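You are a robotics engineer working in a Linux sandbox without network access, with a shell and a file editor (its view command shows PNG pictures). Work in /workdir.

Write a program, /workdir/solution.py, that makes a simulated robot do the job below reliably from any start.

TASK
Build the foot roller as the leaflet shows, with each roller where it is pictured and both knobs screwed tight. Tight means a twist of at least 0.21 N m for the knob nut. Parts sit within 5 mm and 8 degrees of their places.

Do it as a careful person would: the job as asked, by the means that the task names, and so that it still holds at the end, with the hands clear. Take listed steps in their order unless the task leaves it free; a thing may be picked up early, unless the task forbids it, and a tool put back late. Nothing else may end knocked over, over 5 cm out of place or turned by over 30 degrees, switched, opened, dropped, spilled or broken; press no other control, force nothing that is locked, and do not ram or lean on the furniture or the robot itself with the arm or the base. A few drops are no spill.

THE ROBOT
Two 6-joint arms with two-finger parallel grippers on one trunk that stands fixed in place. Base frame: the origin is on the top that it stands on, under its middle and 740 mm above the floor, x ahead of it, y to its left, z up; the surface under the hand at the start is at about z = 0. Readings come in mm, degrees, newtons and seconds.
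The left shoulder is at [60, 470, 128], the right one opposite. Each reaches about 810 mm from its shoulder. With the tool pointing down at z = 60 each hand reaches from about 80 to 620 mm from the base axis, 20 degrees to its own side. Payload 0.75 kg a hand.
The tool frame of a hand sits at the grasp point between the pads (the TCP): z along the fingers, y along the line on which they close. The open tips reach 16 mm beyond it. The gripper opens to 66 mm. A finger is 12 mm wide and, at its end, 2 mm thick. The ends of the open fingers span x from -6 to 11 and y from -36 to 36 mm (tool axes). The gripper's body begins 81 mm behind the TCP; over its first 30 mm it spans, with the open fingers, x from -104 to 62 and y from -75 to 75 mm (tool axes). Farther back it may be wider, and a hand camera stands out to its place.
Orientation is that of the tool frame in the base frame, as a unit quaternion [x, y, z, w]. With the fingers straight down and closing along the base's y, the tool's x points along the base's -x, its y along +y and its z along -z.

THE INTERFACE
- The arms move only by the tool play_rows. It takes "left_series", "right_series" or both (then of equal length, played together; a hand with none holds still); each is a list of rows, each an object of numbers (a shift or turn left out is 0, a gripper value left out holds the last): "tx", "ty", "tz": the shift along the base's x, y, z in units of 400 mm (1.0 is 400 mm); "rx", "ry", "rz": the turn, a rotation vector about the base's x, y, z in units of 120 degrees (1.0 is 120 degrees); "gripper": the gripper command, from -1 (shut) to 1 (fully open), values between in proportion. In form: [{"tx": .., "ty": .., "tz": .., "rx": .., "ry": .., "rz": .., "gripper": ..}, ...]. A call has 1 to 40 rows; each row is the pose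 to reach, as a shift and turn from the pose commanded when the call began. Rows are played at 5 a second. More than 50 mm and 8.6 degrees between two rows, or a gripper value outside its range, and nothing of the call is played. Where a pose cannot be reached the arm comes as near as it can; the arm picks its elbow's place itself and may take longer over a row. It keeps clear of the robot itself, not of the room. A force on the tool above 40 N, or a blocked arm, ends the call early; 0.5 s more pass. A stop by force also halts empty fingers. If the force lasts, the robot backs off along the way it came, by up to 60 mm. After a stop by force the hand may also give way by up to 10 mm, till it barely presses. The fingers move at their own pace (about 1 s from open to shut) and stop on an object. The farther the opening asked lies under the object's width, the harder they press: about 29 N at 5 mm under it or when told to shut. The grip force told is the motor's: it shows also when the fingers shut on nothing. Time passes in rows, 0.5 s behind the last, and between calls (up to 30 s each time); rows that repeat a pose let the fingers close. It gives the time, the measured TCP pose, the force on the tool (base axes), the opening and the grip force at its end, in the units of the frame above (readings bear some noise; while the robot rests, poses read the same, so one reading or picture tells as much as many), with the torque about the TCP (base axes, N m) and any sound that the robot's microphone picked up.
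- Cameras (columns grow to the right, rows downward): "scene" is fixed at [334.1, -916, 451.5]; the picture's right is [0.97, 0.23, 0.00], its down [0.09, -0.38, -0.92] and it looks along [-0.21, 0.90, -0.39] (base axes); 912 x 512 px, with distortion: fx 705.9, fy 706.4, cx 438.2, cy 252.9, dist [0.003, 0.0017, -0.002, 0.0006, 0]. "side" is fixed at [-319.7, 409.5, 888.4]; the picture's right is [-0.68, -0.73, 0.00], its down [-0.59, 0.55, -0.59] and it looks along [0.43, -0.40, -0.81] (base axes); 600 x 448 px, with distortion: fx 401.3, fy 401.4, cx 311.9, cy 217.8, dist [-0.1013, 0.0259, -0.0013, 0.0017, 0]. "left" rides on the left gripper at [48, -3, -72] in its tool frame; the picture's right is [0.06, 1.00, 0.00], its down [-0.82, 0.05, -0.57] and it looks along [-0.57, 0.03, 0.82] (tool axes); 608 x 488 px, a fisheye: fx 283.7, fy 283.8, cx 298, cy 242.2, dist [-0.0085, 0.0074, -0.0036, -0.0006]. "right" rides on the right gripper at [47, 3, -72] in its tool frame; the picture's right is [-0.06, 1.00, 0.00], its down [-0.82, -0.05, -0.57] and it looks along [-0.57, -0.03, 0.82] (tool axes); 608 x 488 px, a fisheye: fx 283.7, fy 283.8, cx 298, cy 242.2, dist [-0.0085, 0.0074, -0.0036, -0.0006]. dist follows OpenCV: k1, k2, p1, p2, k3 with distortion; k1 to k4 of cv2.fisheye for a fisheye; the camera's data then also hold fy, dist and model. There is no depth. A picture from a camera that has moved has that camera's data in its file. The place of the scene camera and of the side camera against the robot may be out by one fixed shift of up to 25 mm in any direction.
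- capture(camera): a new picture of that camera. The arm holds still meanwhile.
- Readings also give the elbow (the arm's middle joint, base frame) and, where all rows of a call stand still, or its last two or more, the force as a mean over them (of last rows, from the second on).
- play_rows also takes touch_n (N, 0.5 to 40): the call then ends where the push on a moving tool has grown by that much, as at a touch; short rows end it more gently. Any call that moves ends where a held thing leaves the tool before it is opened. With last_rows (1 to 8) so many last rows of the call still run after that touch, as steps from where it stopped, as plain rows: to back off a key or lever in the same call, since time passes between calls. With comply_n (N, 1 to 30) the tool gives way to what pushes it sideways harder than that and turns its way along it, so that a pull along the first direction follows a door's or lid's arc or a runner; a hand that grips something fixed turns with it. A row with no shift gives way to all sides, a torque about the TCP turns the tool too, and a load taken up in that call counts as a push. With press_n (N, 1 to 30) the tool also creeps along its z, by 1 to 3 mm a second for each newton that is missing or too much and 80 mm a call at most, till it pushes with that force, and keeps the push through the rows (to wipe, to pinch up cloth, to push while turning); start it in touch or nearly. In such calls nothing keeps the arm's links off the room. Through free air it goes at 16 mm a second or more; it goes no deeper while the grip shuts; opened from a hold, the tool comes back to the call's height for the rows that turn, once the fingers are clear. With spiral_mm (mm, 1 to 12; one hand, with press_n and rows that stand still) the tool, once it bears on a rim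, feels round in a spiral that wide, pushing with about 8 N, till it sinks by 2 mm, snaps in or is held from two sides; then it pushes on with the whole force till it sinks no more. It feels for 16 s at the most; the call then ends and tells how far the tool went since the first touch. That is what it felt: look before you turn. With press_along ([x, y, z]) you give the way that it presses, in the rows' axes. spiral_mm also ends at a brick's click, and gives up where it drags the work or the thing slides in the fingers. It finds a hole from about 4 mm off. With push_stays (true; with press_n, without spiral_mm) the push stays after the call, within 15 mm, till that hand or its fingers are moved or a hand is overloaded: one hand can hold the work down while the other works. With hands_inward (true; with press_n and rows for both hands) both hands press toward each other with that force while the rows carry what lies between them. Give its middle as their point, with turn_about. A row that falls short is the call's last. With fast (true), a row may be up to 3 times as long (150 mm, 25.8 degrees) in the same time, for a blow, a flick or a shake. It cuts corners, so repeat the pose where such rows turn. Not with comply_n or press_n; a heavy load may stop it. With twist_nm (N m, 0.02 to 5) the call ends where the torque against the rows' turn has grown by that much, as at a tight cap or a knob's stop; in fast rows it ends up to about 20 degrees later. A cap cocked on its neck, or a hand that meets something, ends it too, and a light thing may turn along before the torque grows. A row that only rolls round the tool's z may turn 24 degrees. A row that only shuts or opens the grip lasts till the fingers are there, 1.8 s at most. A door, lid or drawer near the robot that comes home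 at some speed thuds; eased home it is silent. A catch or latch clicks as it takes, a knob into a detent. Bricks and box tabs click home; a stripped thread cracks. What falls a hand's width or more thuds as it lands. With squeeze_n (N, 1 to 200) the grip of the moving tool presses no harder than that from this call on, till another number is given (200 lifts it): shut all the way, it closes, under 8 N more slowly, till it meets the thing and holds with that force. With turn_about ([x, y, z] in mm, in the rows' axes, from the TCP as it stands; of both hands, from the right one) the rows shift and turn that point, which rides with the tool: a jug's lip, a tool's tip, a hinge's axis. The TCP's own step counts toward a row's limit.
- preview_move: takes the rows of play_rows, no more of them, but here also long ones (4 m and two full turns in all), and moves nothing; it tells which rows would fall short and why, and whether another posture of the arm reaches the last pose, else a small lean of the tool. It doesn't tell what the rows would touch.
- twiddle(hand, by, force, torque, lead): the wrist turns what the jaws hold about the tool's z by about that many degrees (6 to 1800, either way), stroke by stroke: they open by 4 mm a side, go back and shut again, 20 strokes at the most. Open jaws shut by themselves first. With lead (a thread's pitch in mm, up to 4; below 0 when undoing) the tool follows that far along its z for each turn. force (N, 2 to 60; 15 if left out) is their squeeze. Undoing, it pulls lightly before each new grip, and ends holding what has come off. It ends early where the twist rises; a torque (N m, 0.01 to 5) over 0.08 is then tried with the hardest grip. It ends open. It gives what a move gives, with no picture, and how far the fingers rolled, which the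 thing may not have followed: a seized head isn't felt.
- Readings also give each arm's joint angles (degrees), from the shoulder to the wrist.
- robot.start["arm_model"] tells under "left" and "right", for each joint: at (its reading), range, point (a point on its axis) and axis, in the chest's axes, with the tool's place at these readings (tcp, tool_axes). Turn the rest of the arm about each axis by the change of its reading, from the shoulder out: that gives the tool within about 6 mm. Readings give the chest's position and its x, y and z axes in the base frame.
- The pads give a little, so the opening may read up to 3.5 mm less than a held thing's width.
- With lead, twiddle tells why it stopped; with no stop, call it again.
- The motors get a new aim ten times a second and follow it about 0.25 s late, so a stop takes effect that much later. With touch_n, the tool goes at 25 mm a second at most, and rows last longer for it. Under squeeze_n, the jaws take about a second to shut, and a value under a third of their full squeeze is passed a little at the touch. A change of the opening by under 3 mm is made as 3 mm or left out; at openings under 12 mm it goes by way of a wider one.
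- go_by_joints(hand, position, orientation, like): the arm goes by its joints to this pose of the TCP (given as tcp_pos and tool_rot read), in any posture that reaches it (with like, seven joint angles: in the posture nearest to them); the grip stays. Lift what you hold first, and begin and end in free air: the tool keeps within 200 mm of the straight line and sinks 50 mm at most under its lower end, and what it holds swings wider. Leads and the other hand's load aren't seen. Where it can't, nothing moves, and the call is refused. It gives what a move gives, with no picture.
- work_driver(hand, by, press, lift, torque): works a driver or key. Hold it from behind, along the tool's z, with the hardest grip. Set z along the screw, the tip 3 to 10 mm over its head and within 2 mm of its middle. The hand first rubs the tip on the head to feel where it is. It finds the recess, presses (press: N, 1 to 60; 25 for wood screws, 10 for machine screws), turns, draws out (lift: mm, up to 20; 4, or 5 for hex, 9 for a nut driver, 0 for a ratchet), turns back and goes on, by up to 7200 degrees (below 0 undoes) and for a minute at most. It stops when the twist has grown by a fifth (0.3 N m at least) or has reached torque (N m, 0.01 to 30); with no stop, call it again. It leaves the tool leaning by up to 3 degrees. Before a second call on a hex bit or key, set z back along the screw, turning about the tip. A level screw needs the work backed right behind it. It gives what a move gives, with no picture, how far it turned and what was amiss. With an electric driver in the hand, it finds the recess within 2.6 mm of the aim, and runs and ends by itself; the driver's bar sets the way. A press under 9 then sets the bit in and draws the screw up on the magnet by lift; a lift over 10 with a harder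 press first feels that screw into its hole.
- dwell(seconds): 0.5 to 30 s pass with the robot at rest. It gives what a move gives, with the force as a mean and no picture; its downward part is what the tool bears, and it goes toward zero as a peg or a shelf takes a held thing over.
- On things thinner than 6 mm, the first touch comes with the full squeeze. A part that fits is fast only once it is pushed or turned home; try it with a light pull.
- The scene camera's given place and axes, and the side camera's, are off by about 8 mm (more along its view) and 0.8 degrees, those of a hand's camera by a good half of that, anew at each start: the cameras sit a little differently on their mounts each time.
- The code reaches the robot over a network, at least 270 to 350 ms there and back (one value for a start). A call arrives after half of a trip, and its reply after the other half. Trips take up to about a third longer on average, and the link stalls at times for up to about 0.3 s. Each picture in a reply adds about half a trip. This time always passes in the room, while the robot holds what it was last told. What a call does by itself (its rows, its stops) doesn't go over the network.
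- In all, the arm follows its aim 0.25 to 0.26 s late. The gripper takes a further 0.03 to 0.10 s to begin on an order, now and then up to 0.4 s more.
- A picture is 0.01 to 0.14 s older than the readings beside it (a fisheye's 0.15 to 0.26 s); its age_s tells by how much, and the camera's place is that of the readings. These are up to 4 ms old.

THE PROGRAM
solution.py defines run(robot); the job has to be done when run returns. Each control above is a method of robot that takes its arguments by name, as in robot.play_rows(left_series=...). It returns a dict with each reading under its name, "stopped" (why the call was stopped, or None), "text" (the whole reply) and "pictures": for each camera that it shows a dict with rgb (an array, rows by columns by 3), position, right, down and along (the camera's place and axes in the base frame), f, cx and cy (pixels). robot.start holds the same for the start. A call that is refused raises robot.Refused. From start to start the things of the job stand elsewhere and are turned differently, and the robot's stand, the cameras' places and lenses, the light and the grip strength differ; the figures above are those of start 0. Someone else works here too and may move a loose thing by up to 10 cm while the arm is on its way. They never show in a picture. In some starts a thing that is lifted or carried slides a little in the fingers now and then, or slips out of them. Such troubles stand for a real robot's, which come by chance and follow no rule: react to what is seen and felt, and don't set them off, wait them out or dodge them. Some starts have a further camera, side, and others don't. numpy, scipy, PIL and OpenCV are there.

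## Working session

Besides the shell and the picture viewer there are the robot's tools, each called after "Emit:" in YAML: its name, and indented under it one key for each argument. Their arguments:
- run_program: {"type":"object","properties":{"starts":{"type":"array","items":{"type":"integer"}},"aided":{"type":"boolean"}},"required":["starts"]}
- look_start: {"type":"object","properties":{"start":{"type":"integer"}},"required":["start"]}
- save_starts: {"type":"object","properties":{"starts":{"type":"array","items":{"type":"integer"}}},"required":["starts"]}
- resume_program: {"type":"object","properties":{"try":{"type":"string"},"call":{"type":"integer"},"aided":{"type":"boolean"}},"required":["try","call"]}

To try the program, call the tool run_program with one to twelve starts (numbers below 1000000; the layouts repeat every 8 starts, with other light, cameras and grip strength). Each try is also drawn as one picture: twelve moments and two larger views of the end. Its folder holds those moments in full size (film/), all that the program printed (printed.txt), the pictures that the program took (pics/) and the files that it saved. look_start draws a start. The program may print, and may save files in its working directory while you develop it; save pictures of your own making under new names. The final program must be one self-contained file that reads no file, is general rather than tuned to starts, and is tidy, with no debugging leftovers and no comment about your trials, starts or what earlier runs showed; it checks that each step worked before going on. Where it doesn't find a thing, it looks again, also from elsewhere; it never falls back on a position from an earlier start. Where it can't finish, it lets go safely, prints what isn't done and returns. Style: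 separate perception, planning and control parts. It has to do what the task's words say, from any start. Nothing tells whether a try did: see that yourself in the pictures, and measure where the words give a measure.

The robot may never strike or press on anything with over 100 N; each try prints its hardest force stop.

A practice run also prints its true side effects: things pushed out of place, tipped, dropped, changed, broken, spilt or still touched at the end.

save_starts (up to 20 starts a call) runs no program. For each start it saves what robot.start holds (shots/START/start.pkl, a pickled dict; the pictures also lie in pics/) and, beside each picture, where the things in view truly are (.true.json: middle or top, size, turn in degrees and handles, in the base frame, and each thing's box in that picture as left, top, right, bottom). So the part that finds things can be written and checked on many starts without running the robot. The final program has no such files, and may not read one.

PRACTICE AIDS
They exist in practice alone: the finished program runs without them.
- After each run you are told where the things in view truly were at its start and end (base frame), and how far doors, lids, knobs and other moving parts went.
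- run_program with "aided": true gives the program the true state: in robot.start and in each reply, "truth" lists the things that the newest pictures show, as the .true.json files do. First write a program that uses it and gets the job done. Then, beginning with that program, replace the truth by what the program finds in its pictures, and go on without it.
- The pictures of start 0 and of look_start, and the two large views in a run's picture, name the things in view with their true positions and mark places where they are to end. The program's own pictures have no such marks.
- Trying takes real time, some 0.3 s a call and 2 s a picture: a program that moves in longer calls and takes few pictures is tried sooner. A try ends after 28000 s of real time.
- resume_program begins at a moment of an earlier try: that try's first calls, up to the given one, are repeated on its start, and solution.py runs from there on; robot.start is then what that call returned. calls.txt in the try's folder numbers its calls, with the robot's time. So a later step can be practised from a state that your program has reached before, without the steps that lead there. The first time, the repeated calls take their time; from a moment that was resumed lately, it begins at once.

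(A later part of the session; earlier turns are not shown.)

```bash
cd /workdir/dev; cat S.py t166.py wrap.py resume.py sum.sh evalnut.py; cat ../src/b_parts.py
```

```text
import os
os.environ['OMP_NUM_THREADS']=os.environ['OPENBLAS_NUM_THREADS']='1'
import build,pickle,json,time,sys,glob
_f=f'/tmp/_sol{os.getpid()%4}.py'
open(_f,'w').write(build.source())
exec(compile(build.source(),_f,'exec'))
from mont import mont
np.set_printoptions(precision=2,suppress=True,linewidth=200)
cv2.setNumThreads(1)
def load_pic(f):
    p=json.load(open(f[:-4]+'.json')); p['rgb']=cv2.imread(f)[...,::-1].copy(); return p
def kin(st):
    start=pickle.load(open(f'/workdir/shots/{st}/start.pkl','rb')); K={h:make_kinematics(start,h) for h in HANDS}
    for h,e in pickle.load(open(f'/workdir/dev/err{st}.pkl','rb')).items(): K[h].set_errors(e)
    return K
def load_view(f,K,opening=66):
    h='left' if 'left' in f else 'right'; return View(load_pic(f),K[h],opening)
def rect(v,o,ex,ey,w,h,px=450,tick=5,title=''):
    s=px/w; a,b=np.meshgrid(np.arange(int(w*s))/s-w/2,h/2-np.arange(int(h*s))/s)
    u=v.project(np.array(o)+a[...,None]*ex+b[...,None]*ey).astype(np.float32)
    im=cv2.remap(v.rgb,u[...,0],u[...,1],cv2.INTER_CUBIC); g=im.copy()
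    for t in np.arange(-int(w/2/tick),int(w/2/tick)+1)*tick:
        x=int(round((t+w/2)*s)); cv2.line(g,(x,0),(x,im.shape[0]),(255,0,255) if t==0 else (0,0,255))
        for i in(g,im): cv2.putText(i,str(t),(x-8,10),0,.35,(255,255,0))
    for t in np.arange(-int(h/2/tick),int(h/2/tick)+1)*tick:
        y=int(round((h/2-t)*s)); cv2.line(g,(0,y),(im.shape[1],y),(255,0,255) if t==0 else (0,0,255))
        for i in(g,im): cv2.putText(i,str(t),(0,y+4),0,.35,(255,255,0))
    im=cv2.addWeighted(im,.75,g,.25,0); cv2.putText(im,title,(30,30),0,.5,(255,255,255)); return im
def top(v,o,w,h=None,yaw=0,**k):
    T=turn(2,yaw); return rect(v,o,T[:3,0],T[:3,1],w,h or w,**k)
def side(v,o,w,h=None,**k):
    return rect(v,o,unit(np.cross(np.array(o)-v.eye,UP)),UP,w,h or w,**k)
def survey(d):
    c=pickle.load(open(d+'/cal.pkl','rb')); K={h:Kinematics(h,c["sh"][h]) for h in HANDS}
    for h in HANDS: K[h].mount=c["mount"][h]; K[h].camera_bias=c.get("bias",{}).get(h,np.zeros(3))
    for h in HANDS: K[h].set_errors(c['err'][h])
    fs=[f for f in sorted(glob.glob(d+'/pics/*.png')) if '/000_' not in f][:24]
    for h in HANDS: K[h].camera_cast=colour_cast([load_pic(f) for f in fs if h in f])
    V=[load_view(f,K) for f in fs]
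    return K,V,c
RUNS=[f'/workdir/runs/009_start{s}' for s in (0,2,3,12,13,14,15)]
def truths(st):
    th={}
    for f in glob.glob(f'/workdir/shots/{st%8}/pics/*.true.json'):
        for t in json.load(open(f))['things']: th[(t['name'],tuple(t['centre']))]=t
    return list(th.values())
KIND={k.name:k for k in (AXLE,NUT,RIBBED,KNOBBED,LONG,CHEEK)}; KIND['roller frame']=FRAME
def draw(v,things,others=(),px=380,pad=12,at=None,rad=None,title=''):
    E=[Edges(t,v,Solids([o for o in others if o is not t]) if [o for o in others if o is not t] else None,np.eye(4),np.zeros(6),0) for t in things]
    E=[e for e in E if e.count]
    U=np.concatenate([e.pixels for e in E]) if E else np.array([[60.,0],[548,488]])
    c=(U.max(0)+U.min(0))/2 if at is None else v.project(at); r=rad or (U.max(0)-U.min(0)).max()/2+pad; s=px/(2*r)
    M=np.array([[s,0,px/2-s*c[0]],[0,s,px/2-s*c[1]]]); im=cv2.warpAffine(v.rgb,M,(px,px),flags=cv2.INTER_CUBIC)
    for e in E:
        g=(e.worth*np.exp(-.25*(e.places/e.blur[:,None])**2)).max(1)
        for u,k in zip(e.pixels,g): cv2.circle(im,((u-c)*s+px/2).round().astype(int),1,(0,0,255) if k>.35 else (255,0,0),-1)
    cv2.putText(im,title,(3,12),0,.42,(0,0,0),3); cv2.putText(im,title,(3,12),0,.42,(255,255,0)); return im
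def vec(p): return np.r_[p[:3,3],heading(p[:3,0]),angle_between(p[:3,2],UP)]
def near_views(V,p,n):
    V=[v for v in V if sample(v.free,v.project(p)[None])[0]]
    return sorted(V,key=lambda v:norm(v.eye-p))[:n]

KINDS={k.name:k for k in (AXLE,NUT,RIBBED,KNOBBED,LONG,CHEEK,FRAME,RACK,LEAFLET,GRIPPER)}
class Run:
    def __init__(s,d):
        s.d=d=d if d.startswith('/') else '/workdir/runs/'+d; s.c=c=pickle.load(open(d+'/cal.pkl','rb'))
        s.K={}
        for h in HANDS:
            k=s.K[h]=Kinematics(h,c['sh'][h]); k.mount=c['mount'][h]; k.camera_bias=c.get('bias',{}).get(h,np.zeros(3)); k.set_errors(c['err'][h])
        fs=sorted([f for f in glob.glob(d+'/pics/*.png') if '/000_' not in f],key=lambda f:int(os.path.basename(f).split('_')[0]))
        for h in HANDS:
            if 'cast' in c: s.K[h].camera_cast=c['cast'][h]
            elif not os.environ.get('NOCAST'): s.K[h].camera_cast=colour_cast([load_pic(f) for f in fs[:24] if h in f])
        s.files=dict(zip(sorted(c['views']),fs[len(fs)-len(c['views']):] if len(fs)>len(c['views']) else fs)); s.fits=c['fits']
    def view(s,n):
        h,o=s.c['views'][n]; v=View(load_pic(s.files[n]),s.K[h],o); v.n=n; return v
    def things(s,dump):
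        T=[Thing(KINDS[k],p) for k,p,_ in dump]
        for t,(_,_,c) in zip(T,dump): t.carrier=next((x for x in T if x.kind.name==c),None)
        return T
    def scene(s,dump):
        sc=Scene(); sc.things=s.things(dump); sc.laid_out=[t.foot[:2] for t in sc.things if t.kind in KIT]; return sc
def terr(t,truth):
    c=[x for x in truth or [] if x['name'].endswith(t.kind.name)]
    return min((t.middle-x['centre'] for x in c),key=norm,default=None)
LAY=['013_start0','013_start1','009_start2','013_start3','009_start12','013_start5','009_start14','009_start15']
def layout(k):
    d=LAY[k]; c=pickle.load(open(f'/workdir/runs/{d}/cal.pkl','rb')); K={h:Kinematics(h,c["sh"][h]) for h in HANDS}
    for h in HANDS: K[h].mount=c["mount"][h]; K[h].set_errors(c['err'][h])
    dump,hull=pickle.load(open(f'/workdir/dev/scenes/scene_{d}.pkl','rb')); sc=Scene(); sc.things=Run.things(None,dump); sc.laid_out=list(np.reshape(hull,(-1,2))); return K,sc
from S import *
R=Run('030_start166')
ims=[]
for f in R.fits:
    if f['n'] in (616,622,627,631,637,647) and f['kind']=='knob nut':
        sc=R.things(f['scene']); t=Thing(NUT,f['pose']); sc=[x for x in sc if not (x.kind is NUT and norm(x.foot-t.foot)<30)]
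        v=R.view(f['views'][0][0]); fr=[x for x in sc if x.kind in (FRAME,CHEEK)]
        ims.append(draw(v,[t]+fr,sc+[t],px=480,at=t.foot+(0,0,5),rad=125,title=f"{f['n']} {f['tag']} {f['support']:.2f}"))
mont(ims[:6],'/tmp/a.png',3)
import pickle,time,functools,traceback
np.set_printoptions(precision=1,suppress=True,linewidth=200,floatmode='fixed')
OUT=open('out.txt','w'); G={'n':0,'t':0,'truth':None,'B':None}; FITS=[]; STATES={}; MOVES=[]
def say(*a): print(f"#{G['n']} {G['t']:.0f}s",*a,file=OUT,flush=True)
class Proxy:
    def __init__(s,r): s.r=r; s.start=r.start; s.Refused=r.Refused
    def __getattr__(s,k):
        f=getattr(s.r,k)
        def g(**a):
            G['B'] and hasattr(G['B'],'places') and _state(G['B']); G['n']+=1; x=f(**a); G['t']=x.get('time_s',G['t']); G['truth']=x.get('truth') or G['truth']
            extra=[l for l in x['text'].split('\n') if l and not l.startswith(('time_s','left_','right_','chest','left joints','right joints'))]
            if k!='capture' and (extra or x.get('stopped')): say('   ',k,'|'.join(extra)[:400])
            return x
        return g
def vec(p): return np.r_[p[:3,3],heading(p[:3,0]),angle_between(p[:3,2],UP)]
def terr(t):
    c=[x for x in G['truth'] or [] if x['name'].endswith(t.kind.name)]
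    if not c: return ''
    x=min(c,key=lambda x:norm(x['centre']-t.middle)); return f"err{t.middle-x['centre']} ttilt {x['tilt']} tyaw {x['yaw']:.0f}"
def hook(cls,name,after=None,before=None):
    f=getattr(cls,name)
    @functools.wraps(f)
    def g(s,*a,**k):
        b=before(s,*a,**k) if before else None
        r=f(s,*a,**k)
        if after: after(s,r,b,*a,**k)
        return r
    setattr(cls,name,g)
_fit=fit
def fit(*a,**k):
    r=_fit(*a,**k); G['fit']=r; G.setdefault('fits',[]).append(r); return r
def dump(sc): return [(t.kind.name,t.pose,t.carrier.kind.name if isinstance(t.carrier,Thing) else None) for t in sc.things]
def rec(tag):
    def before(s,t,vs,*a,**k): G['fits']=[]; return t.pose,dump(s)
    def after(s,r,b,t,vs,*a,**k):
        vs=vs if isinstance(vs,list) else [vs]; f=next((x for x in G['fits'] if np.allclose(x.pose,t.pose)),max(G['fits'],key=lambda x:x.support,default=Fit(t.pose)))
        FITS.append(dict(tag=tag,n=G['n'],kind=t.kind.name,before=b[0],scene=b[1],pose=t.pose,views=[(getattr(v,'n',None),v.hand,v.opening) for v in vs],ok=r,support=f.support,truth=G['truth']))
        say('  ',tag,t.kind.name,'ok' if r else 'FAIL',f'{f.support:.2f}/{f.count}',vec(t.pose),'d',difference(b[0],f.pose)[:3],terr(t))
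    return dict(before=before,after=after)
for n in('track','track_seated','track_held','relocate'): hook(Scene,n,**rec(n))
hook(Scene,'review',before=lambda s,v:list(s.things),after=lambda s,r,b,v:[say('  LOSE',t.kind.name,vec(t.pose)) for t in b if t not in s.things])
hook(Scene,'take_stock',before=lambda s,*a,**k:len(s.things),after=lambda s,r,b,*a,**k:say('  STOCK',[(t.kind.name,vec(t.pose),terr(t)) for t in s.things[b:]] if b else len(s.things),'missing',[k.name for k in +s.missing]))
def _look(s,v,b): v.n=G['n']; G.setdefault('views',{})[v.n]=(v.hand,v.opening)
hook(Arm,'look',after=_look)
def _settle(s,r,b,goal,point=(0,0,0),**k):
    if G['n']>b or not r: say('   settle',r,G['n']-b,apply(goal,point)-apply(s.pose,point),difference(s.pose,goal)[3:],'F',s.force)
hook(Arm,'settle',before=lambda s,*a,**k:G['n'],after=_settle)
def _move(s,r,b,goal,*a,**k):
    if k.get('touching') or s.pushing: say('   move miss',difference(goal,s.pose),'F',s.force,'foot',s.load.foot if s.load else '', 'PUSH' if s.pushing and not k.get('touching') else '')
hook(Arm,'move',after=_move)
hook(Arm,'play',before=lambda s,*a,**k:(s.q.copy(),s.aim.copy()),after=lambda s,r,b,aims,*a,**k:MOVES.append((G['n'],s.hand,b[0],b[1],np.array(aims),s.q.copy(),s.force,s.load.kind.name if s.load else None,s.opening,G['t'])))
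hook(Arm,'set_opening',after=lambda s,r,b,o,**k:o==0 and not G.get('turning') and say('   grip',s.opening,s.reply[s.hand+'_finger_force']))
hook(Arm,'roll',after=lambda s,r,b,a,st,**k:st<20 and say(f'   roll q6 {s.q[5]:.1f} aim {s.aim[5]:.1f} twist {s.twist:.2f} open {s.opening} F',s.force,s.pose[:3,3]))
hook(Builder,'turn_home',before=lambda s,*a:G.__setitem__('turning',1),after=lambda s,*a:(G.__setitem__('turning',0),say(f' TIGHT {s.arm.twist:.2f}')))
hook(Hands,'close_on',before=lambda s,g,*a,**k:say(' close_on',g.thing.kind.name,g.hand,vec(g.pose),f'cost {g.cost:.1f}'))
hook(Hands,'put_down',before=lambda s,g:say(' PUT_DOWN'))
hook(Hands,'search',before=lambda s,g:say(' SEARCH',g))
hook(Builder,'line_up',before=lambda s,p,sp,n:say(' line_up',sp,n))
hook(Builder,'complete',before=lambda s,p:say('FILL',p.name))
hook(Builder,'straighten',before=lambda s,a,g:say(' STRAIGHTEN',vec(a.pose)))
hook(Builder,'highest_hole',after=lambda s,r,b,h:say('   highest hole',round(r,1)))
def _state(s):
    STATES[G['n']]=dict(things=dump(s.scene),done=[p.done for p in s.places],hand=s.arm.hand,arms={a.hand:dict(aim=a.aim.copy(),grip=a.grip,squeezing=a.squeezing,steadying=a.steadying) for a in (s.arm,s.other)},load=[a.hand for a in (s.arm,s.other) if a.load],extra=dict(laid_out=s.scene.laid_out,mishaps=list(s.scene.mishaps)))
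_ti=Trouble.__init__
def _t(s,*a): say('TROUBLE',*a); _ti(s,*a)
Trouble.__init__=_t
hook(Builder,'__init__',before=lambda s,r:G.__setitem__('B',s))
_run=run
def run(robot):
    try: _run(Proxy(robot)); say('END',sum(p.done for p in G['B'].places),'cpu',round(time.process_time()))
    except SystemExit: pass
    except BaseException: say('CRASH',traceback.format_exc()); raise
    finally:
        K={k.hand:k for k in G['B'].kinematics}; _state(G['B'])
        pickle.dump(dict(err={h:K[h].errors for h in HANDS},mount={h:K[h].mount for h in HANDS},bias={h:K[h].camera_bias for h in HANDS},cast={h:K[h].camera_cast for h in HANDS},sh={h:K[h].shoulder for h in HANDS},fits=FITS,states=STATES,moves=MOVES,views=G.get('views')),open('cal.pkl','wb'))
"""python3 resume.py RUN CALL [extra.py ...] : builds a solution.py that goes on from that state"""
import sys,pickle,base64,build
run,call=sys.argv[1],int(sys.argv[2])
c=pickle.load(open(f'/workdir/runs/{run}/cal.pkl','rb'))
blob=base64.b64encode(pickle.dumps(dict({k:c[k] for k in('err','mount','bias','sh')},cast=c.get('cast'),state=c['states'][call],n=call))).decode()
s=build.source('wrap.py')+f"\nRES=pickle.loads(__import__('base64').b64decode('{blob}'))\n"+'''
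KINDS={k.name:k for k in (*KIT,LEAFLET,GRIPPER)}
def make_kinematics(start,h):
    k=Kinematics(h,RES['sh'][h]); k.mount=RES['mount'][h]; k.camera_bias=RES['bias'][h]; k.set_errors(RES['err'][h]); k.camera_cast=RES['cast'][h] if RES['cast'] else np.zeros(3); return k
def _restore(s):
    st=RES['state']; D=[d for d in st['things'] if d[0]!='gripper']; T=[Thing(KINDS[k],p) for k,p,_ in D]
    if s.arm.hand!=st['hand']: s.arm,s.other=s.other,s.arm
    for a in (s.arm,s.other): vars(a).update(st['arms'][a.hand])
    s.scene.things=T+[s.other.body]; vars(s.scene).update(st['extra'])
    for t,(_,_,c) in zip(T,D):
        t.carrier=next((x for x in T if x.kind.name==c),None)
        if c=='gripper':
            a=next((a for a in (s.arm,s.other) if a.hand in st['load']),None)
            if a: a.load,t.carrier=t,a.body
            else: s.scene.things.remove(t)
    for p,d in zip(s.places,st['done']):
        p.done=d
        p.part=next((t for t in T if t.kind is p.kind and t.carrier is s.scene.frame and norm(t.foot-p.pose(s.scene.frame,p.foot[2])[:3,3])<12),None)
Builder.survey=_restore
_c=Builder.complete
Builder.complete=lambda s,p:None if p.done else _c(s,p)
_P=Proxy.__init__
def _p(s,r):
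    _P(s,r); G['n']=RES['n']; s.start=s.dwell(seconds=0.5)
Proxy.__init__=_p
'''+''.join('\n'+open(f).read() for f in sys.argv[3:])
compile(s,'s','exec'); open('/workdir/solution.py','w').write(s)
for r in /workdir/runs/$1*; do echo "== $(basename $r)"; grep -h "TROUBLE\|CRASH\|Error\|END\|TIGHT\|LOSE\|heard\|FAIL\|PUT_DOWN\|PUSH\|leant\|out of reach\|STOCK \[(" $r/out.txt | cut -c1-${2:-170} | head -${3:-14}; done
from S import *
np.set_printoptions(precision=1)
rows=[]
for d in sorted(sum((glob.glob(f'/workdir/runs/{p}*') for p in sys.argv[1:]),[])):
    R=Run(d); M=R.c['moves']
    for f in R.fits:
        if f['tag']=='track_held' and f['kind']=='knob nut' and 150<f['pose'][2,3]<163:
            fr=[p for a,p,_ in f['scene'] if a=='frame'][0]; l=apply(inv(fr),f['pose'][:3,3]); off=l[:2]-(np.sign(l[0])*96.7,-6.1)
            if norm(off)>8: continue
            i=max(j for j,m in enumerate(M) if m[0]<f['n']); k=R.K[M[i][1]]; P=[k.tool(M[j][5]) for j in range(i,i+4)]
            s=next(g for g in R.fits if g['n']>f['n'] and g['tag']=='track_seated')
            lean=np.degrees(np.arcsin(P[0][2,0]))
            rows.append((d[-12:],f['n'],np.r_[norm(off),l[2],M[i][6][2],M[i][8],norm((P[2]-P[0])[:2,3]),(P[2]-P[0])[2,3],lean,f['support']*10,s['support']*10,s['pose'][2,3]-fr[2,3],apply(inv(P[0]),f['pose'][:3,3]+(0,0,21))]))
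A=np.array([r[2] for r in rows]); print(len(A),'off z Fz opening dxy dz lean heldfit seatfit seatz grip'); print(np.percentile(A,[0,10,50,90,100],axis=0))
for r in rows:
    if '136' in r[0] or abs(r[2][6])>20 or r[2][1]>159.3: print(*r)
# ======================================================================================
# The kit and its leaflet
# ======================================================================================


@dataclass(frozen=True)
class Piece:
    """A convex solid: a core rectangle, grown by a radius, between two heights."""

    radius: float
    low: float
    high: float
    centre: tuple = (0.0, 0.0)
    core: tuple = (0.0, 0.0)
    colour: str = "steel"
    bevel: float = 0.0
    rough: float = 0.1
    corners: int = 32

    @cached_property
    def points(self):
        angles = (np.arange(self.corners) + 0.5) * 2 * np.pi / self.corners
        ring = np.c_[np.cos(angles), np.sin(angles)]
        levels = ((self.bevel, self.low), (0, self.low + self.bevel),
                  (0, self.high - self.bevel), (self.bevel, self.high))
        return np.concatenate([np.c_[self.centre + np.sign(ring) * self.core + ring * (self.radius - cut),
                                     np.full(len(ring), z)] for cut, z in levels])


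@dataclass(frozen=True)
class Hole:
    """The countersunk mouth of a hole, facing up (1) or down (-1)."""

    centre: tuple
    radius: float
    mouth: float
    facing: int = 1


@dataclass(frozen=True, eq=False)
class Kind:
    """A kind of thing: its width in the grip, and the turns (axis, angle) that it may fall over by."""

    name: str
    pieces: tuple
    holes: tuple = ()
    width: float = 0.0
    tumbles: tuple = ()

    @property
    def height(self):
        return max(piece.high for piece in self.pieces)

    @property
    def colour(self):
        return self.pieces[0].colour


@dataclass(eq=False)
class Thing:
    """A thing in the room.  Its origin is the middle of its foot as it stands upright."""

    kind: Kind
    pose: np.ndarray
    carrier: object = None  # the stand, gripper or arm that it rides on

    @property
    def foot(self):
        return self.pose[:3, 3]

    @property
    def axis(self):
        return self.pose[:3, 2]

    @property
    def middle(self):
        return self.foot + self.axis * self.kind.height / 2

    @property
    def top(self):
        return self.foot + self.axis * self.kind.height

    @property
    def core(self):
        """The middle of its main piece."""
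        return apply(self.pose, self.kind.pieces[0].points.mean(0))

    @property
    def heights(self):
        return np.concatenate([apply(self.pose, piece.points)[:, 2] for piece in self.kind.pieces])

    @property
    def crown(self):
        return self.heights.max()

    @property
    def upright(self):
        return self.axis[2] > 0.95


def roller(name, colour, height, radius, rough):
    return Kind(name, (Piece(radius, 0, height, colour=colour, bevel=2.7, rough=rough),),
                (Hole((0, 0, height), 6.55, 8.1), Hole((0, 0, 0), 6.55, 8.1, -1)), 37.0, ((1, 90),))


# In the axes of the frame and of the cheek, the green label faces -y and x runs from left to right.
SOCKETS = ((-51.8, 8.7), (0.0, 8.7), (51.8, 8.7))
STUDS = ((-96.7, -6.1), (96.7, -6.1))
RACK_SOCKETS = ((-46.0, 0.0), (0.0, 0.0), (46.0, 0.0))
SOCKET_FLOOR, BOARD_TOP, SHOULDER, STUD_TOP = 5.0, 20.0, 131.0, 163.0
AXLE_TOP, THREAD_START, CHEEK_TOP = 141.0, 157.0, SHOULDER + BOARD_TOP

BOARD = Piece(10.7, 0, BOARD_TOP, core=(103.9, 13.2), colour="wood", bevel=0.8)
FRAME = Kind("frame", (BOARD, *(Piece(6, BOARD_TOP, SHOULDER, at, bevel=0.5) for at in STUDS),
                       *(Piece(3, SHOULDER, STUD_TOP, at, bevel=0.7) for at in STUDS)),
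             tuple(Hole((*at, BOARD_TOP), 6.3, 8.0) for at in SOCKETS))
CHEEK = Kind("top cheek", (BOARD,), (*(Hole((*at, BOARD_TOP), 3.3, 5.3) for at in STUDS),
                                     *(Hole((*at, 0), 3.3, 5.3, -1) for at in STUDS),
                                     *(Hole((*at, 0), 6.3, 8.0, -1) for at in SOCKETS)),
             48.0, ((0, 180), (0, 90), (0, -90)))
RACK = Kind("rack", (Piece(4, 0, 28, core=(66, 20), colour="yellow", bevel=1.0),))
AXLE = Kind("axle", (Piece(6, 0, 136, bevel=2.0),), (), 12.0, ((1, 90),))
NUT = Kind("knob nut", (Piece(16.3, 13, 25, colour="grey", bevel=1.5, rough=0.5, corners=6),
                        Piece(8.25, 0, 13, colour="grey")), (), 30.0, ((1, 180), (1, 90), (1, 64)))
RIBBED = roller("ribbed roller", "wood", 27, 18.6, 0.4)
KNOBBED = roller("knobbed roller", "brown", 27, 17.9, 0.9)
LONG = roller("long roller", "red", 54, 18.3, 0.4)
ROLLERS = (RIBBED, KNOBBED, LONG)
ROUND = (*ROLLERS, AXLE)  # alike from all sides and either way up
STANDS = (FRAME, RACK)
LEAFLET = Kind("leaflet", (Piece(0.5, -1, 0, (0, 149), (209.5, 148.5), rough=0.5, corners=4),))
LEAFLET_SLOPE = 60.0
KIT = {FRAME: 1, RACK: 1, CHEEK: 1, AXLE: 3, RIBBED: 4, KNOBBED: 4, LONG: 2, NUT: 2}

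# Steps 3 to 6 of the leaflet: which roller goes on which axle (left, middle, right).
ROLLER_STEPS = (((0, RIBBED), (1, LONG), (2, KNOBBED)), ((0, KNOBBED), (2, RIBBED)),
                ((0, RIBBED), (1, LONG), (2, KNOBBED)), ((0, KNOBBED), (2, RIBBED)))


class Solids:
    """The pieces of several things, for asking about distances and lines of sight."""

    def __init__(self, things):
        pairs = [(thing, piece) for thing in things for piece in thing.kind.pieces]
        self.frames = np.array([inv(t.pose @ shift(*p.centre, (p.low + p.high) / 2)) for t, p in pairs])
        self.core = np.array([p.core for _, p in pairs])[:, None]
        self.radius = np.array([p.radius for _, p in pairs])[:, None]
        self.half = np.array([(p.high - p.low) / 2 for _, p in pairs])[:, None]

    def _local(self, points):
        return points @ self.frames[:, :3, :3].transpose(0, 2, 1) + self.frames[:, None, :3, 3]

    def distance(self, points):
        """Each point's distance from the nearest piece; below zero inside one."""
        local = np.abs(self._local(points))
        flat = np.maximum(local[..., :2] - self.core, 0)
        side, over = np.hypot(flat[..., 0], flat[..., 1]) - self.radius, local[..., 2] - self.half
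        return (np.hypot(np.maximum(side, 0), np.maximum(over, 0))
                + np.minimum(np.maximum(side, over), 0)).min(0)

    def hide(self, points, eye, margin):
        """For each piece, grown by a margin, the points that it hides from the eye."""
        start = self._local(points)
        way = self._local(eye[None]) - start + 1e-9
        radius = self.radius + margin
        box = np.concatenate([self.core + radius[..., None], self.half[..., None] + margin], axis=-1)
        one, two = (-box - start) / way, (box - start) / way
        enter, leave = np.minimum(one, two).max(-1).clip(0), np.maximum(one, two).min(-1).clip(None, 1)
        nearest = np.clip(-(start * way)[..., :2].sum(-1) / (way ** 2)[..., :2].sum(-1), enter, leave)
        inside = False
        for share in (nearest, (enter + leave) / 2):
            flat = np.abs(start + way * share[..., None])[..., :2] - self.core
            inside = inside | (norm(np.maximum(flat, 0), axis=-1) < radius)
        return inside & (enter < leave)
```

```bash
cd /workdir/runs/030_start166; grep -n "FILL" out.txt | tail -3; awk '/FILL right knob/{p=1} p' out.txt | cut -c1-170 | head -70; sed -n 200,324p /workdir/src/i_choose.py
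```

```text
256:#417 872s FILL top cheek
283:#454 964s FILL left knob nut
349:#602 1254s FILL right knob nut
#602 1254s FILL right knob nut
#602 1254s  close_on knob nut left [ 74.8  91.9  22.1 114.3 164.0] cost 0.8
#606 1267s    track knob nut ok 0.74/39 [ 74.9  91.8   1.1 -93.9   0.0] d [ 0.0 -0.1 -0.0] 
#608 1270s    track knob nut ok 0.72/70 [ 75.2  92.4   1.1 -94.3   0.0] d [0.4 0.7 0.0] 
#610 1275s    settle True 1 [ 0.0 -0.1  0.1] [ 0.2 -0.4  0.1] F [-0.5 -0.9  1.2]
#611 1276s    grip 30.4 24.4
#614 1283s    track_held knob nut ok 0.80/53 [ 75.4  95.3 184.3 -94.6   0.4] d [ 0.4 -0.2  0.3] 
#616 1286s    track_held knob nut ok 0.86/52 [ 185.5  -46.5  181.9 -105.3    0.1] d [ 0.0 -0.1 -0.1] 
#616 1286s    track frame ok 0.69/117 [187.7  71.6   1.1 -91.1   0.0] d [ 1.6 -0.0  0.0] 
#616 1286s  line_up 345.0 (0, 0)
#621 1295s    settle True 3 [-0.5  0.4 -1.6] [ 0.3  0.0 -0.2] F [ 0.6 -0.3 -1.4]
#622 1295s    track_held knob nut ok 0.76/52 [ 180.5  -25.1  172.9 -105.9    0.2] d [-0.1  0.2  0.1] 
#623 1298s    move miss [ 1.0 -5.5  4.2 -1.2 -0.4 -0.2] F [ 1.2 -6.9 11.4] foot [180.8 -30.9 161.8] 
#627 1304s    track_held knob nut ok 0.62/52 [ 185.3  -47.6  180.4 -106.1    0.9] d [ 0.2  0.1 -1.0] 
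#627 1304s    track frame ok 0.69/115 [187.8  71.7   1.1 -91.2   0.0] d [0.1 0.1 0.0] 
#627 1304s  line_up 345.0 (0, 0)
#630 1310s    settle True 1 [ 0.6 -0.1 -0.2] [-0.1  0.1 -0.4] F [ 1.0 -3.2 -0.4]
#631 1310s    track_held knob nut ok 0.64/58 [ 178.6  -23.8  171.5 -106.1    7.4] d [-0.6  0.7  0.2] 
#633 1313s    settle True 1 [ 0.4 -0.4  1.9] [ 0.0 -0.2 -0.0] F [-0.5  1.2  0.3]
#634 1313s    track_held knob nut ok 0.71/61 [ 179.2  -23.3  169.3 -106.2    5.3] d [-0.3  1.2  0.6] 
#636 1317s    settle True 1 [0.1 0.1 1.7] [-0.2 -0.1  0.1] F [ 0.1  1.6 -0.3]
#637 1317s    track_held knob nut ok 0.68/63 [ 179.8  -23.9  169.5 -106.3    1.6] d [0.4 0.8 0.3] 
#638 1320s    move miss [ 0.7 -0.1  3.7 -0.2 -0.2 -0.1] F [ 0.8 -6.4  1.2] foot [180.5 -25.0 161.3] 
#642 1326s    track_held knob nut ok 0.75/62 [ 186.5  -46.6  182.6 -106.6    0.8] d [-0.0  0.5  0.4] 
#642 1326s    track frame ok 0.72/99 [187.9  71.7   1.1 -91.3   0.0] d [ 0.1 -0.0  0.0] 
#642 1326s  line_up 345.0 (0, 2.5)
#646 1333s    settle True 2 [-0.1 -0.6  0.6] [ 0.1 -0.0  0.1] F [ 0.4 -2.3 -0.8]
#647 1333s    track_held knob nut ok 0.67/61 [ 179.4  -21.1  170.9 -106.3    0.4] d [-0.3  0.6  0.3] 
#648 1336s    move miss [ 0.4 -0.3  5.4 -0.4 -0.3  0.1] F [-0.4  0.1  4.1] foot [180.2 -22.8 163.0] 
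#652 1342s    track_held knob nut ok 0.63/61 [ 184.9  -47.2  182.7 -106.3    0.2] d [ 0.1 -0.1 -0.1] 
#652 1342s    track frame ok 0.73/98 [187.8  72.1   1.1 -91.2   0.0] d [-0.1  0.4  0.0] 
#652 1342s  line_up 345.0 (0, -2.5)
#660 1354s    settle False 6 [1.3 0.5 0.2] [ 0.2 -0.2  0.5] F [-1.4  3.9 -0.2]
#661 1354s    track_held knob nut ok 0.75/63 [ 178.5  -27.5  170.9 -106.7    0.4] d [ 0.2 -0.2 -0.2] 
#662 1357s    move miss [ 1.3 -1.6  5.7 -0.9 -0.6 -0.0] F [-0.3 -1.3  8.0] foot [181.1 -28.9 163.3] 
#666 1363s    track_held knob nut ok 0.68/64 [ 183.5  -45.8  185.0 -106.7    4.5] d [-0.5  1.4  0.6] 
#666 1363s    track frame ok 0.73/98 [188.1  71.6   1.1 -91.4   0.0] d [ 0.3 -0.5  0.0] 
#666 1363s  line_up 345.0 (2.5, 0)
#669 1369s    settle True 1 [0.3 0.2 1.1] [ 0.4 -0.1 -0.2] F [-0.4 -0.4  1.2]
#670 1369s    track_held knob nut ok 0.65/65 [ 181.9  -25.0  169.8 -106.1    0.2] d [ 0.3 -0.1 -0.1] 
#671 1372s    move miss [ 1.0 -1.4  5.8 -0.6 -0.2  0.3] F [0.3 0.0 7.5] foot [183.2 -26.5 163.4] 
#675 1378s    track_held knob nut ok 0.64/66 [ 186.6  -44.5  184.0 -106.6    3.8] d [-0.3  0.8  0.2] 
#675 1378s    track frame ok 0.73/95 [187.9  71.8   1.1 -91.3   0.0] d [-0.2  0.2  0.0] 
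#675 1378s  line_up 345.0 (-2.5, 0)
#678 1384s    settle True 1 [ 0.6  0.3 -0.6] [ 0.1 -0.1 -0.3] F [ 0.2 -0.5  0.0]
#679 1384s    track_held knob nut ok 0.63/68 [ 176.9  -25.0  171.4 -106.0    1.1] d [ 0.2  0.2 -0.0] 
#680 1387s    move miss [-0.6 -2.7  5.9 -0.9 -0.4 -0.3] F [ 0.2 -1.1  8.6] foot [176.7 -27.7 163.5] 
#682 1391s TROUBLE the right knob nut does not go into place
#683 1392s  SEARCH [174.7 -23.7 207.6]
#697 1435s    track_held knob nut ok 0.54/72 [194.6 -39.1 183.6 -76.7   5.3] d [-2.0  1.9  1.1] 
#697 1435s    track frame ok 0.68/110 [188.6  72.0   1.1 -91.7   0.0] d [0.7 0.2 0.0] 
#697 1435s  line_up 15.0 (0, 0)
#704 1446s    settle False 6 [-0.2 -1.5  0.5] [-0.2  0.2 -0.9] F [ 0.1  2.5 -0.7]
#705 1446s    track_held knob nut ok 0.52/70 [178.6 -22.0 170.8 -75.9   1.6] d [-1.2  0.8  0.3] 
#709 1453s    settle True 4 [ 0.1  0.1 -0.9] [ 0.0 -0.3 -0.4] F [-0.9 -4.1  0.6]
#710 1453s    track_held knob nut ok 0.64/62 [177.2 -21.8 175.3 -77.7  18.3] d [-2.5  2.6  3.6] 
#712 1458s    settle True 1 [-0.3 -0.6  0.2] [-0.2  0.0 -0.6] F [-0.7  3.6 -1.3]
#713 1458s    track_held knob nut ok 0.64/72 [180.6 -24.1 167.3 -78.2  21.9] d [ 0.5 -0.4 -3.8] 
#714 1462s    move miss [ 2.0 -1.4  8.0 -0.9 -0.2  0.2] F [ 0.7 -5.1  2.6] foot [181.7 -26.2 165.6] 
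#718 1467s    track_held knob nut ok 0.58/72 [196.0 -40.6 183.1 -76.7   0.8] d [ 0.2 -0.2  0.1] 
#718 1467s    track frame ok 0.66/101 [188.3  72.2   1.1 -91.7   0.0] d [-0.4  0.3  0.0] 
#718 1467s  line_up 15.0 (0, 0)
#721 1472s    track_held knob nut ok 0.66/70 [177.7 -23.3 172.4 -77.0   4.8] d [-1.0  0.8  1.1] 
#726 1479s    settle True 4 [0.2 0.4 0.6] [-0.2 -0.4  0.1] F [0.1 1.1 0.5]
#727 1479s    track_held knob nut ok 0.55/74 [179.0 -24.1 169.6 -77.1   5.9] d [-0.2  0.4 -0.6] 
#728 1483s    move miss [ 1.4  0.4  7.4 -0.8 -0.2 -0.1] F [ 0.3 -2.3  4.3] foot [180.7 -24.1 165.0] 
#732 1495s    track_held knob nut ok 0.48/72 [163.9 -33.5 183.7 178.7   2.2] d [0.8 0.3 0.9] 
#732 1495s    track frame ok 0.74/102 [186.8  71.0   1.1 -90.3   0.0] d [-1.5 -1.2  0.0] 
#732 1495s  line_up 270.0 (0, 2.5)
#740 1507s    settle False 6 [-0.4  0.8  0.0] [ 0.3 -0.1 -0.2] F [ 0.0  1.0 -0.2]
                pairs.append((steady, Grasp(cost, tool, worker.hand, nut, nut_grip, HANDLING[NUT].opening, np.eye(4))))
    return min(pairs, key=lambda pair: pair[1].cost, default=(Choice(), Choice()))


# ======================================================================================
# Planning: standing a fallen part up, or passing one on by way of the table
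# ======================================================================================


def set_down_pose(kind, grip):
    """The tool's pose that has a held part on the table: upright if the grip allows, else on its side."""
    lean = lean_of(grip)
    tool = pointing_down((0, 0, 0), 0, lean if abs(lean) < 58 else lean - 90 * np.sign(lean))
    if abs(lean) < 58:
        tool = moved(tool, np.r_[0, 0, 0, swing((tool @ grip)[:3, 2], UP)])
    part = Thing(kind, tool @ grip)
    return shift(*-part.core[:2], -part.heights.min()) @ tool


def tip_excess(tool):
    """How far the tool has to go back along its z for the fingertips to clear the table."""
    return (2.5 - apply(tool, [(-6, 0, 16), (6, 0, 16)])[:, 2].min()) / -tool[2, 2]


def righting_grasps(thing):
    """Ways to take a fallen part: the cost, the tool's pose and the grip.  Leaning fingers can tip it up."""
    if thing.kind is CHEEK:
        return
    stances, floor = [thing.pose], max(thing.heights.min(), 0)
    if thing.kind in ROUND:
        stances.append(thing.pose @ shift(0, 0, thing.kind.height) @ turn(0, 180))
    for stance in stances:
        tilt = angle_between(stance[:3, 2], UP)
        yaws = [heading(stance[:3, 2])] if tilt < 160 else heading(stance[:3, 1]) + GRIP_SPINS[NUT]
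        half, level = min(tilt, 90) / 2, max(90 - tilt, 0)
        ways = [(0, 0, -half), (1, 0, 7 - half)] + [(25, 0, level), (25, 180, -level)] * bool(tilt < 160)
        offsets = (0, 22, -22) if thing.kind is AXLE else (0,)
        for yaw, (cost, about, lean), offset in itertools.product(yaws, ways, offsets):
            tool = pointing_down(thing.core + offset * stance[:3, 2], yaw + about, lean)
            back = max(tip_excess(raised(tool, -floor)),
                       tip_excess(set_down_pose(thing.kind, inv(tool) @ stance)) + 1, 4)
            tool = tool @ shift(0, 0, -back)
            yield cost + abs(offset) / 5, tool, inv(tool) @ stance


def free_spots(kinematics, scene, load, goal):
    """Spots on the table within reach, with their costs: the best have room and are near the goal."""
    x, y, _ = kinematics.shoulder
    table = cv2.convexHull(np.float32([*scene.laid_out, (x, y), (x, -y), (0, 0)]))
    spots = np.array([(*spot, 10) for spot in itertools.product(range(-200, 500, 25), range(-475, 500, 25))
                      if cv2.pointPolygonTest(table, spot, True) > 10 and 180 < norm(np.subtract(spot, (x, y))) < 620])
    tall = Room(kinematics, [thing for thing in scene.things if thing.kind in (*STANDS, LEAFLET)], 0).solids
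    costs = (norm(spots[:, :2] - goal[:2], axis=1) / 60 + (np.maximum(115 - tall.distance(spots), 0) / 16) ** 2
             + (np.maximum(65 - Solids(scene.beside(load)).distance(spots), 0) / 12) ** 2)
    return [(costs[k], spots[k, :2]) for k in np.argsort(costs)[:16]]


def choose_put_down(kinematics, scene, load, grip, goal):
    """Where and how turned to set a held part on the table, so that it can be taken again."""
    others, pose = scene.beside(load), set_down_pose(load.kind, grip)
    room = Room(kinematics, others, HANDLING[load.kind].opening, load.kind, grip)
    empty = Room(kinematics, others, HANDLING[load.kind].opening)
    choices = []
    for (cost, spot), yaw in itertools.product(free_spots(kinematics, scene, load, goal), YAWS[::2]):
        tool = standing(*spot, yaw) @ pose
        cost += strain(room, [raised(tool, 5), raised(tool, 50)]) + distrust(scene, tool)
        part = Thing(load.kind, tool @ grip)
        if cost < np.inf and not part.upright:
            cost += min((extra + strain(empty, [raised(again, 5), raised(again, 90)])
                         for extra, again, _ in righting_grasps(part)), default=0)
        choices.append(Choice(cost, tool))
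    return cheapest(choices)


def hemmed_in(arms, scene, places):
    """The nuts that stand too near the frame to be taken once it is built up."""
    later = Scene()
    later.things = [thing for thing in scene.things if thing.kind in (*STANDS, LEAFLET, NUT)]
    later.things += [Thing(p.kind, p.pose(scene.frame, p.foot[2])) for p in places if p.kind is not NUT]
    return [nut for nut in scene.unused(NUT) if nut.upright and not any(
        cost < 4.5 and cost + choose_grasp(kinematics, later, nut, grip).cost < 4.5
        for (cost, grip), kinematics in itertools.product(upright_grips(NUT), arms))]


def choose_relay(arms, scene, parts, goal):
    """The best grasp on one of these parts for setting it down anew, handier for its goal."""
    choices = []
    for thing, kinematics in itertools.product(parts, arms):
        ways = [(cost, None, grip) for cost, grip in upright_grips(thing.kind)]
        for cost, tool, grip in ways if thing.upright else righting_grasps(thing):
            grasp = choose_grasp(kinematics, scene, thing, grip, tool)
            if grasp.cost < np.inf:
                choices.append((replace(grasp, cost=cost + grasp.cost), kinematics))
    return next((grasp for grasp, kinematics in sorted(choices, key=lambda pair: pair[0].cost)[:8]
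                 if choose_put_down(kinematics, scene, grasp.thing, grasp.grip, goal).cost < np.inf), Choice())


# ======================================================================================
# Planning: where to look from
# ======================================================================================

# Views of the table: distance and bearing from the shoulder, height, and the tool's yaw, lean and roll.
SURVEY = ((260, 10, 270, 40, -5, 0), (320, 35, 255, -50, 0, 10), (330, 55, 255, 100, 0, 0),
          (420, 58, 260, 60, 10, 0), (480, 72, 255, 10, 25, 0), (400, 80, 255, -50, 0, -5),
          (380, 66, 260, -110, 0, 0), (300, 92, 270, -45, 5, -10), (190, 100, 255, 30, -5, 10),
          (200, 62, 280, 0, -15, -8), (260, 70, 255, 0, 30, 0), (330, 62, 320, 0, 10, 0))
AT_REST = (260, 10, 275, 0, 0, 0)


def survey_pose(kinematics, distance, bearing, z, yaw, lean, roll):
    inward = -np.sign(kinematics.shoulder[1])
    spot = kinematics.shoulder[:2] + distance * turn(2, inward * bearing)[:2, 0]
    return pointing_down((*spot, z), inward * (bearing + yaw), lean, inward * roll)


def side_views(room, frame, place):
    """Tool poses from which the camera sees a place from either side of the frame."""
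    for side in (90, -90):
        poses = [(place.pose(frame, 230, side + aside) @ pointing_down((-110, 0, 0), 0), aside)
                 for aside in range(-60, 61, 20)]
        best = cheapest(Choice(strain(room, [pose]) + (aside / 40) ** 2, pose) for pose, aside in poses)
        if best.cost < np.inf:
            yield best.pose
```

```bash
cd /workdir/runs; for r in 030_* 025_* 021_*; do echo "== $r"; awk '/FILL .* knob nut/{p=1} p' $r/out.txt | grep "move miss" | grep "foot \[" | cut -c1-130 | head -9; done 2>/dev/null | head -190
```

```text
== 030_start156
#488 1043s    move miss [ 0.0 -0.6  4.1 -0.5 -0.3  0.2] F [-1.2  3.7 15.0] foot [172.2 120.2 161.1] 
#497 1058s    move miss [ 0.3 -0.6  3.3 -0.7 -0.2  0.3] F [-1.8  0.7  9.0] foot [172.6 120.1 160.4] 
#498 1059s    move miss [ 0.4  0.5 -0.8 -0.2  0.0  0.2] F [-1.3  0.3  7.7] foot [172.7 121.5 156.8] 
#661 1411s    move miss [ 0.9  0.1  0.5  0.1  0.1 -0.1] F [ 0.5 -4.3 10.9] foot [182.2 -71.7 157.5] 
== 030_start157
#532 1131s    move miss [-0.1 -0.1  0.3  0.1  0.1 -0.2] F [ 1.5 -1.3 10.0] foot [ 191.8 -102.1  158.0] 
#674 1402s    move miss [ 0.0 -2.0  0.6 -0.4 -0.0 -0.2] F [-0.3 -1.3  3.8] foot [160.3  85.9 158.3] 
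#676 1404s    move miss [-0.4 -0.0  1.5  0.1 -0.0 -0.0] F [-0.5  1.9 15.2] foot [160.3  86.4 158.5] 
== 030_start158
#472 971s    move miss [ 0.2  0.1  2.7 -0.1 -0.0 -0.1] F [0.2 0.4 1.6] foot [181.0 167.2 160.1] 
#473 972s    move miss [ 0.2  0.1  1.8 -0.0  0.1 -0.1] F [-0.5 -0.2  1.2] foot [181.0 167.3 159.7] 
#475 975s    move miss [-0.2  0.1  1.0  0.0  0.0  0.0] F [ 0.2 -0.7  1.7] foot [180.9 167.5 159.2] 
#476 976s    move miss [ 0.0  0.2  1.1  0.1  0.1 -0.1] F [-0.7 -0.5  0.6] foot [180.9 167.7 158.8] 
#615 1240s    move miss [ 0.2  0.0  2.3 -0.1 -0.1 -0.1] F [ 1.1 -4.5  1.3] foot [179.4 -25.5 159.6] 
#616 1242s    move miss [ 0.1 -0.2 -0.9  0.1 -0.1 -0.2] F [-0.4  1.6  0.3] foot [179.3 -25.6 157.0] 
#618 1244s    move miss [-0.4 -0.0  1.4  0.2  0.0 -0.1] F [-1.2  2.1  6.7] foot [178.6 -25.5 156.9] 
== 030_start159
#526 1124s    move miss [ 0.8 -0.6  0.5 -0.1 -0.2  0.1] F [0.6 0.4 1.0] foot [199.3 100.8 159.6] 
#528 1126s    move miss [-0.0 -0.2  0.7  0.1 -0.1  0.0] F [-2.5  2.0 10.9] foot [199.4 101.0 159.1] 
#674 1403s    move miss [ 0.4  0.6 -0.8 -0.3  0.1 -0.1] F [-0.9  1.0  9.2] foot [189.5 -90.9 158.3] 
== 030_start160
#495 1030s    move miss [ 0.1 -0.4  4.4 -0.3  0.3 -0.1] F [ 0.6  2.4 14.8] foot [177.3  72.9 161.6] 
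#505 1046s    move miss [-1.1  0.3 -0.4  0.1 -0.1 -0.5] F [-1.2  2.5  8.0] foot [176.7  74.1 156.8] 
#642 1306s    move miss [ 0.2  0.5 -0.5 -0.1  0.1 -0.1] F [-0.7 -2.7  7.6] foot [ 153.8 -117.6  156.6] 
== 030_start161
#510 1076s    move miss [ 0.2 -0.8  1.4 -0.0  0.0  0.0] F [-0.8  0.6  2.4] foot [178.4 115.2 158.9] 
#512 1078s    move miss [ 0.3 -0.4  0.3  0.1 -0.0  0.1] F [-1.0 -0.1  0.9] foot [178.7 115.0 157.5] 
#513 1080s    move miss [ 0.1  0.0  0.1  0.1  0.0 -0.3] F [-2.4  3.7  8.7] foot [178.8 115.0 156.1] 
#653 1344s    move miss [-0.6 -0.6  0.9 -0.1  0.2  0.1] F [-1.2 -3.8 14.5] foot [189.4 -78.5 158.4] 
== 030_start162
#470 997s    move miss [ 0.3 -0.4  0.5  0.0 -0.2 -0.6] F [0.0 1.0 8.2] foot [ 187.5 -112.9  158.3] 
#614 1270s    move miss [-0.6 -0.0 -0.9 -0.0  0.1 -0.3] F [-0.9  3.3  7.4] foot [165.0  79.0 156.9] 
== 030_start163
#476 1019s    move miss [ 0.1  0.0  3.7 -0.2  0.0 -0.3] F [ 1.0  3.4 13.0] foot [187.7 103.6 161.4] 
#484 1033s    move miss [ 0.3 -0.5  3.5  0.1  0.1 -0.0] F [-1.4  3.0 13.5] foot [187.8 103.1 161.3] 
#485 1034s    move miss [ 0.3 -0.1  0.2  0.1 -0.0  0.1] F [ 2.3 -4.7 -0.9] foot [187.9 103.5 158.5] 
#487 1037s    move miss [-0.2  0.2  0.5 -0.0  0.0  0.0] F [-0.9 -0.6  7.2] foot [187.9 103.3 157.1] 
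#628 1310s    move miss [-0.1  0.4  2.0  0.3 -0.2 -0.0] F [-0.4 -0.9  1.4] foot [118.4 -77.3 159.8] 
#629 1311s    move miss [ 0.2 -0.6  0.6 -0.1  0.1 -0.2] F [ 1.3  2.1 -0.6] foot [118.5 -78.5 158.8] 
#631 1314s    move miss [ 0.0 -0.8  0.0 -0.4  0.2 -0.0] F [-0.7 -3.6 10.2] foot [118.5 -79.5 157.6] 
== 030_start164
#481 1038s    move miss [-0.2  0.0  0.5  0.2  0.0  0.0] F [-1.3  3.2  9.3] foot [171.2 119.4 156.9] 
#620 1311s    move miss [-0.1 -0.1  0.8 -0.2  0.1 -0.2] F [-0.3 -2.4  8.9] foot [180.9 -74.8 157.3] 
== 030_start165
#480 998s    move miss [-0.7  0.3  0.8 -0.1  0.2 -0.2] F [ 1.3 -0.5 14.2] foot [ 191.5 -100.9  158.3] 
#622 1267s    move miss [ 0.1  0.1  6.3 -0.4 -0.1  0.3] F [ 0.2  2.3 16.9] foot [163.3  90.9 163.8] 
#630 1280s    move miss [-0.6  0.6  1.6 -0.0  0.1  0.2] F [-1.2  2.1 15.1] foot [162.4  91.6 159.1] 
== 030_start166
#482 1018s    move miss [-0.2 -0.0  1.2  0.1  0.1  0.4] F [-0.4  1.7  9.5] foot [180.4 168.6 158.8] 
#623 1298s    move miss [ 1.0 -5.5  4.2 -1.2 -0.4 -0.2] F [ 1.2 -6.9 11.4] foot [180.8 -30.9 161.8] 
#638 1320s    move miss [ 0.7 -0.1  3.7 -0.2 -0.2 -0.1] F [ 0.8 -6.4  1.2] foot [180.5 -25.0 161.3] 
#648 1336s    move miss [ 0.4 -0.3  5.4 -0.4 -0.3  0.1] F [-0.4  0.1  4.1] foot [180.2 -22.8 163.0] 
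#662 1357s    move miss [ 1.3 -1.6  5.7 -0.9 -0.6 -0.0] F [-0.3 -1.3  8.0] foot [181.1 -28.9 163.3] 
#671 1372s    move miss [ 1.0 -1.4  5.8 -0.6 -0.2  0.3] F [0.3 0.0 7.5] foot [183.2 -26.5 163.4] 
#680 1387s    move miss [-0.6 -2.7  5.9 -0.9 -0.4 -0.3] F [ 0.2 -1.1  8.6] foot [176.7 -27.7 163.5] 
#714 1462s    move miss [ 2.0 -1.4  8.0 -0.9 -0.2  0.2] F [ 0.7 -5.1  2.6] foot [181.7 -26.2 165.6] 
#728 1483s    move miss [ 1.4  0.4  7.4 -0.8 -0.2 -0.1] F [ 0.3 -2.3  4.3] foot [180.7 -24.1 165.0] 
== 030_start167
#474 997s    move miss [ 0.0 -0.5  1.3 -0.4 -0.3 -0.3] F [-2.1  2.6 12.8] foot [199.0 103.2 158.8] 
#617 1267s    move miss [-0.1  0.1  0.9 -0.2 -0.0  0.3] F [ 0.1 -1.1  8.7] foot [191.6 -89.6 158.4] 
== 025_start136
#467 1008s    move miss [-0.0 -0.4  0.9 -0.1  0.1  0.2] F [-0.2  0.0  6.8] foot [177.2  75.1 158.0] 
#607 1283s    move miss [-0.1 -0.7  1.6 -0.1  0.2 -0.1] F [ 0.0 -6.8  0.9] foot [ 152.9 -116.7  158.7] 
== 025_start137
#558 1222s    move miss [-0.8  2.0  0.2  0.1  0.2  0.1] F [-0.2 -0.2  5.9] foot [178.7 117.1 156.2] 
#697 1495s    move miss [-0.5 -0.3  1.3 -0.3  0.4  0.0] F [-1.1  0.6  6.1] foot [188.3 -77.4 157.4] 
== 025_start138
#512 1066s    move miss [-0.6 -0.0  0.6 -0.2  0.2  0.3] F [-1.1 -1.6  8.2] foot [ 187.5 -113.6  157.1] 
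#647 1326s    move miss [ 0.2 -1.0  5.0 -0.2 -0.3 -0.0] F [ 0.0  3.0 13.7] foot [168.8  77.7 161.5] 
#657 1342s    move miss [ 0.8 -0.2  0.6  0.0 -0.1 -0.0] F [-0.9  3.5  8.0] foot [169.3  78.2 157.1] 
== 025_start139
#484 1058s    move miss [ 0.5 -1.0  4.5 -0.7 -0.3  0.1] F [-1.4  3.1 14.6] foot [189.3  99.3 162.4] 
#492 1072s    move miss [-0.3  0.4 -0.8 -0.1 -0.2 -0.1] F [1.5 1.5 6.2] foot [189.0 100.4 157.2] 
#631 1334s    move miss [-0.2  0.3  1.1 -0.1 -0.1 -0.1] F [0.5 0.4 1.6] foot [121.5 -79.2 159.1] 
== 025_start140
#531 1118s    move miss [-0.6  0.5  0.1  0.1  0.3 -0.3] F [-1.5  0.5  6.4] foot [170.7 120.4 156.9] 
#679 1400s    move miss [-0.3  0.2  0.6 -0.3  0.1 -0.1] F [-0.1  0.2  1.2] foot [183.5 -72.4 157.4] 
== 025_start141
#512 1094s    move miss [-0.5 -0.9  0.6  0.3 -0.3 -0.2] F [0.5 2.4 7.3] foot [ 192.0 -102.8  159.4] 
#689 1430s    move miss [ 0.5 -0.2  1.0 -0.3  0.1  0.1] F [ 0.7 -1.1  2.1] foot [162.2  90.2 159.8] 
== 025_start142
#499 1032s    move miss [-0.4  0.6  0.1  0.2 -0.2 -0.1] F [-1.3  3.8  8.4] foot [181.5 169.0 158.6] 
#637 1288s    move miss [-0.5 -0.6  3.6 -0.3  0.0 -0.0] F [-0.7  1.6 10.0] foot [178.8 -25.0 162.1] 
#647 1304s    move miss [ 0.0 -0.6 -0.5 -0.0  0.2  0.2] F [0.3 1.4 8.5] foot [179.0 -25.0 158.0] 
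== 025_start143
#786 1898s    move miss [-0.3 -0.3 -0.1  0.0  0.2 -0.1] F [ 0.7  2.4 12.0] foot [195.1 100.1 158.5] 
#920 2162s    move miss [ 0.5  0.7  1.4  0.1 -0.2  0.1] F [0.7 1.0 1.0] foot [188.5 -91.6 159.9] 
== 021_start124
== 021_start125
== 021_start126
== 021_start127
== 021_start128
== 021_start129
== 021_start130
== 021_start131
== 021_start132
== 021_start133
== 021_start134
== 021_start135
```

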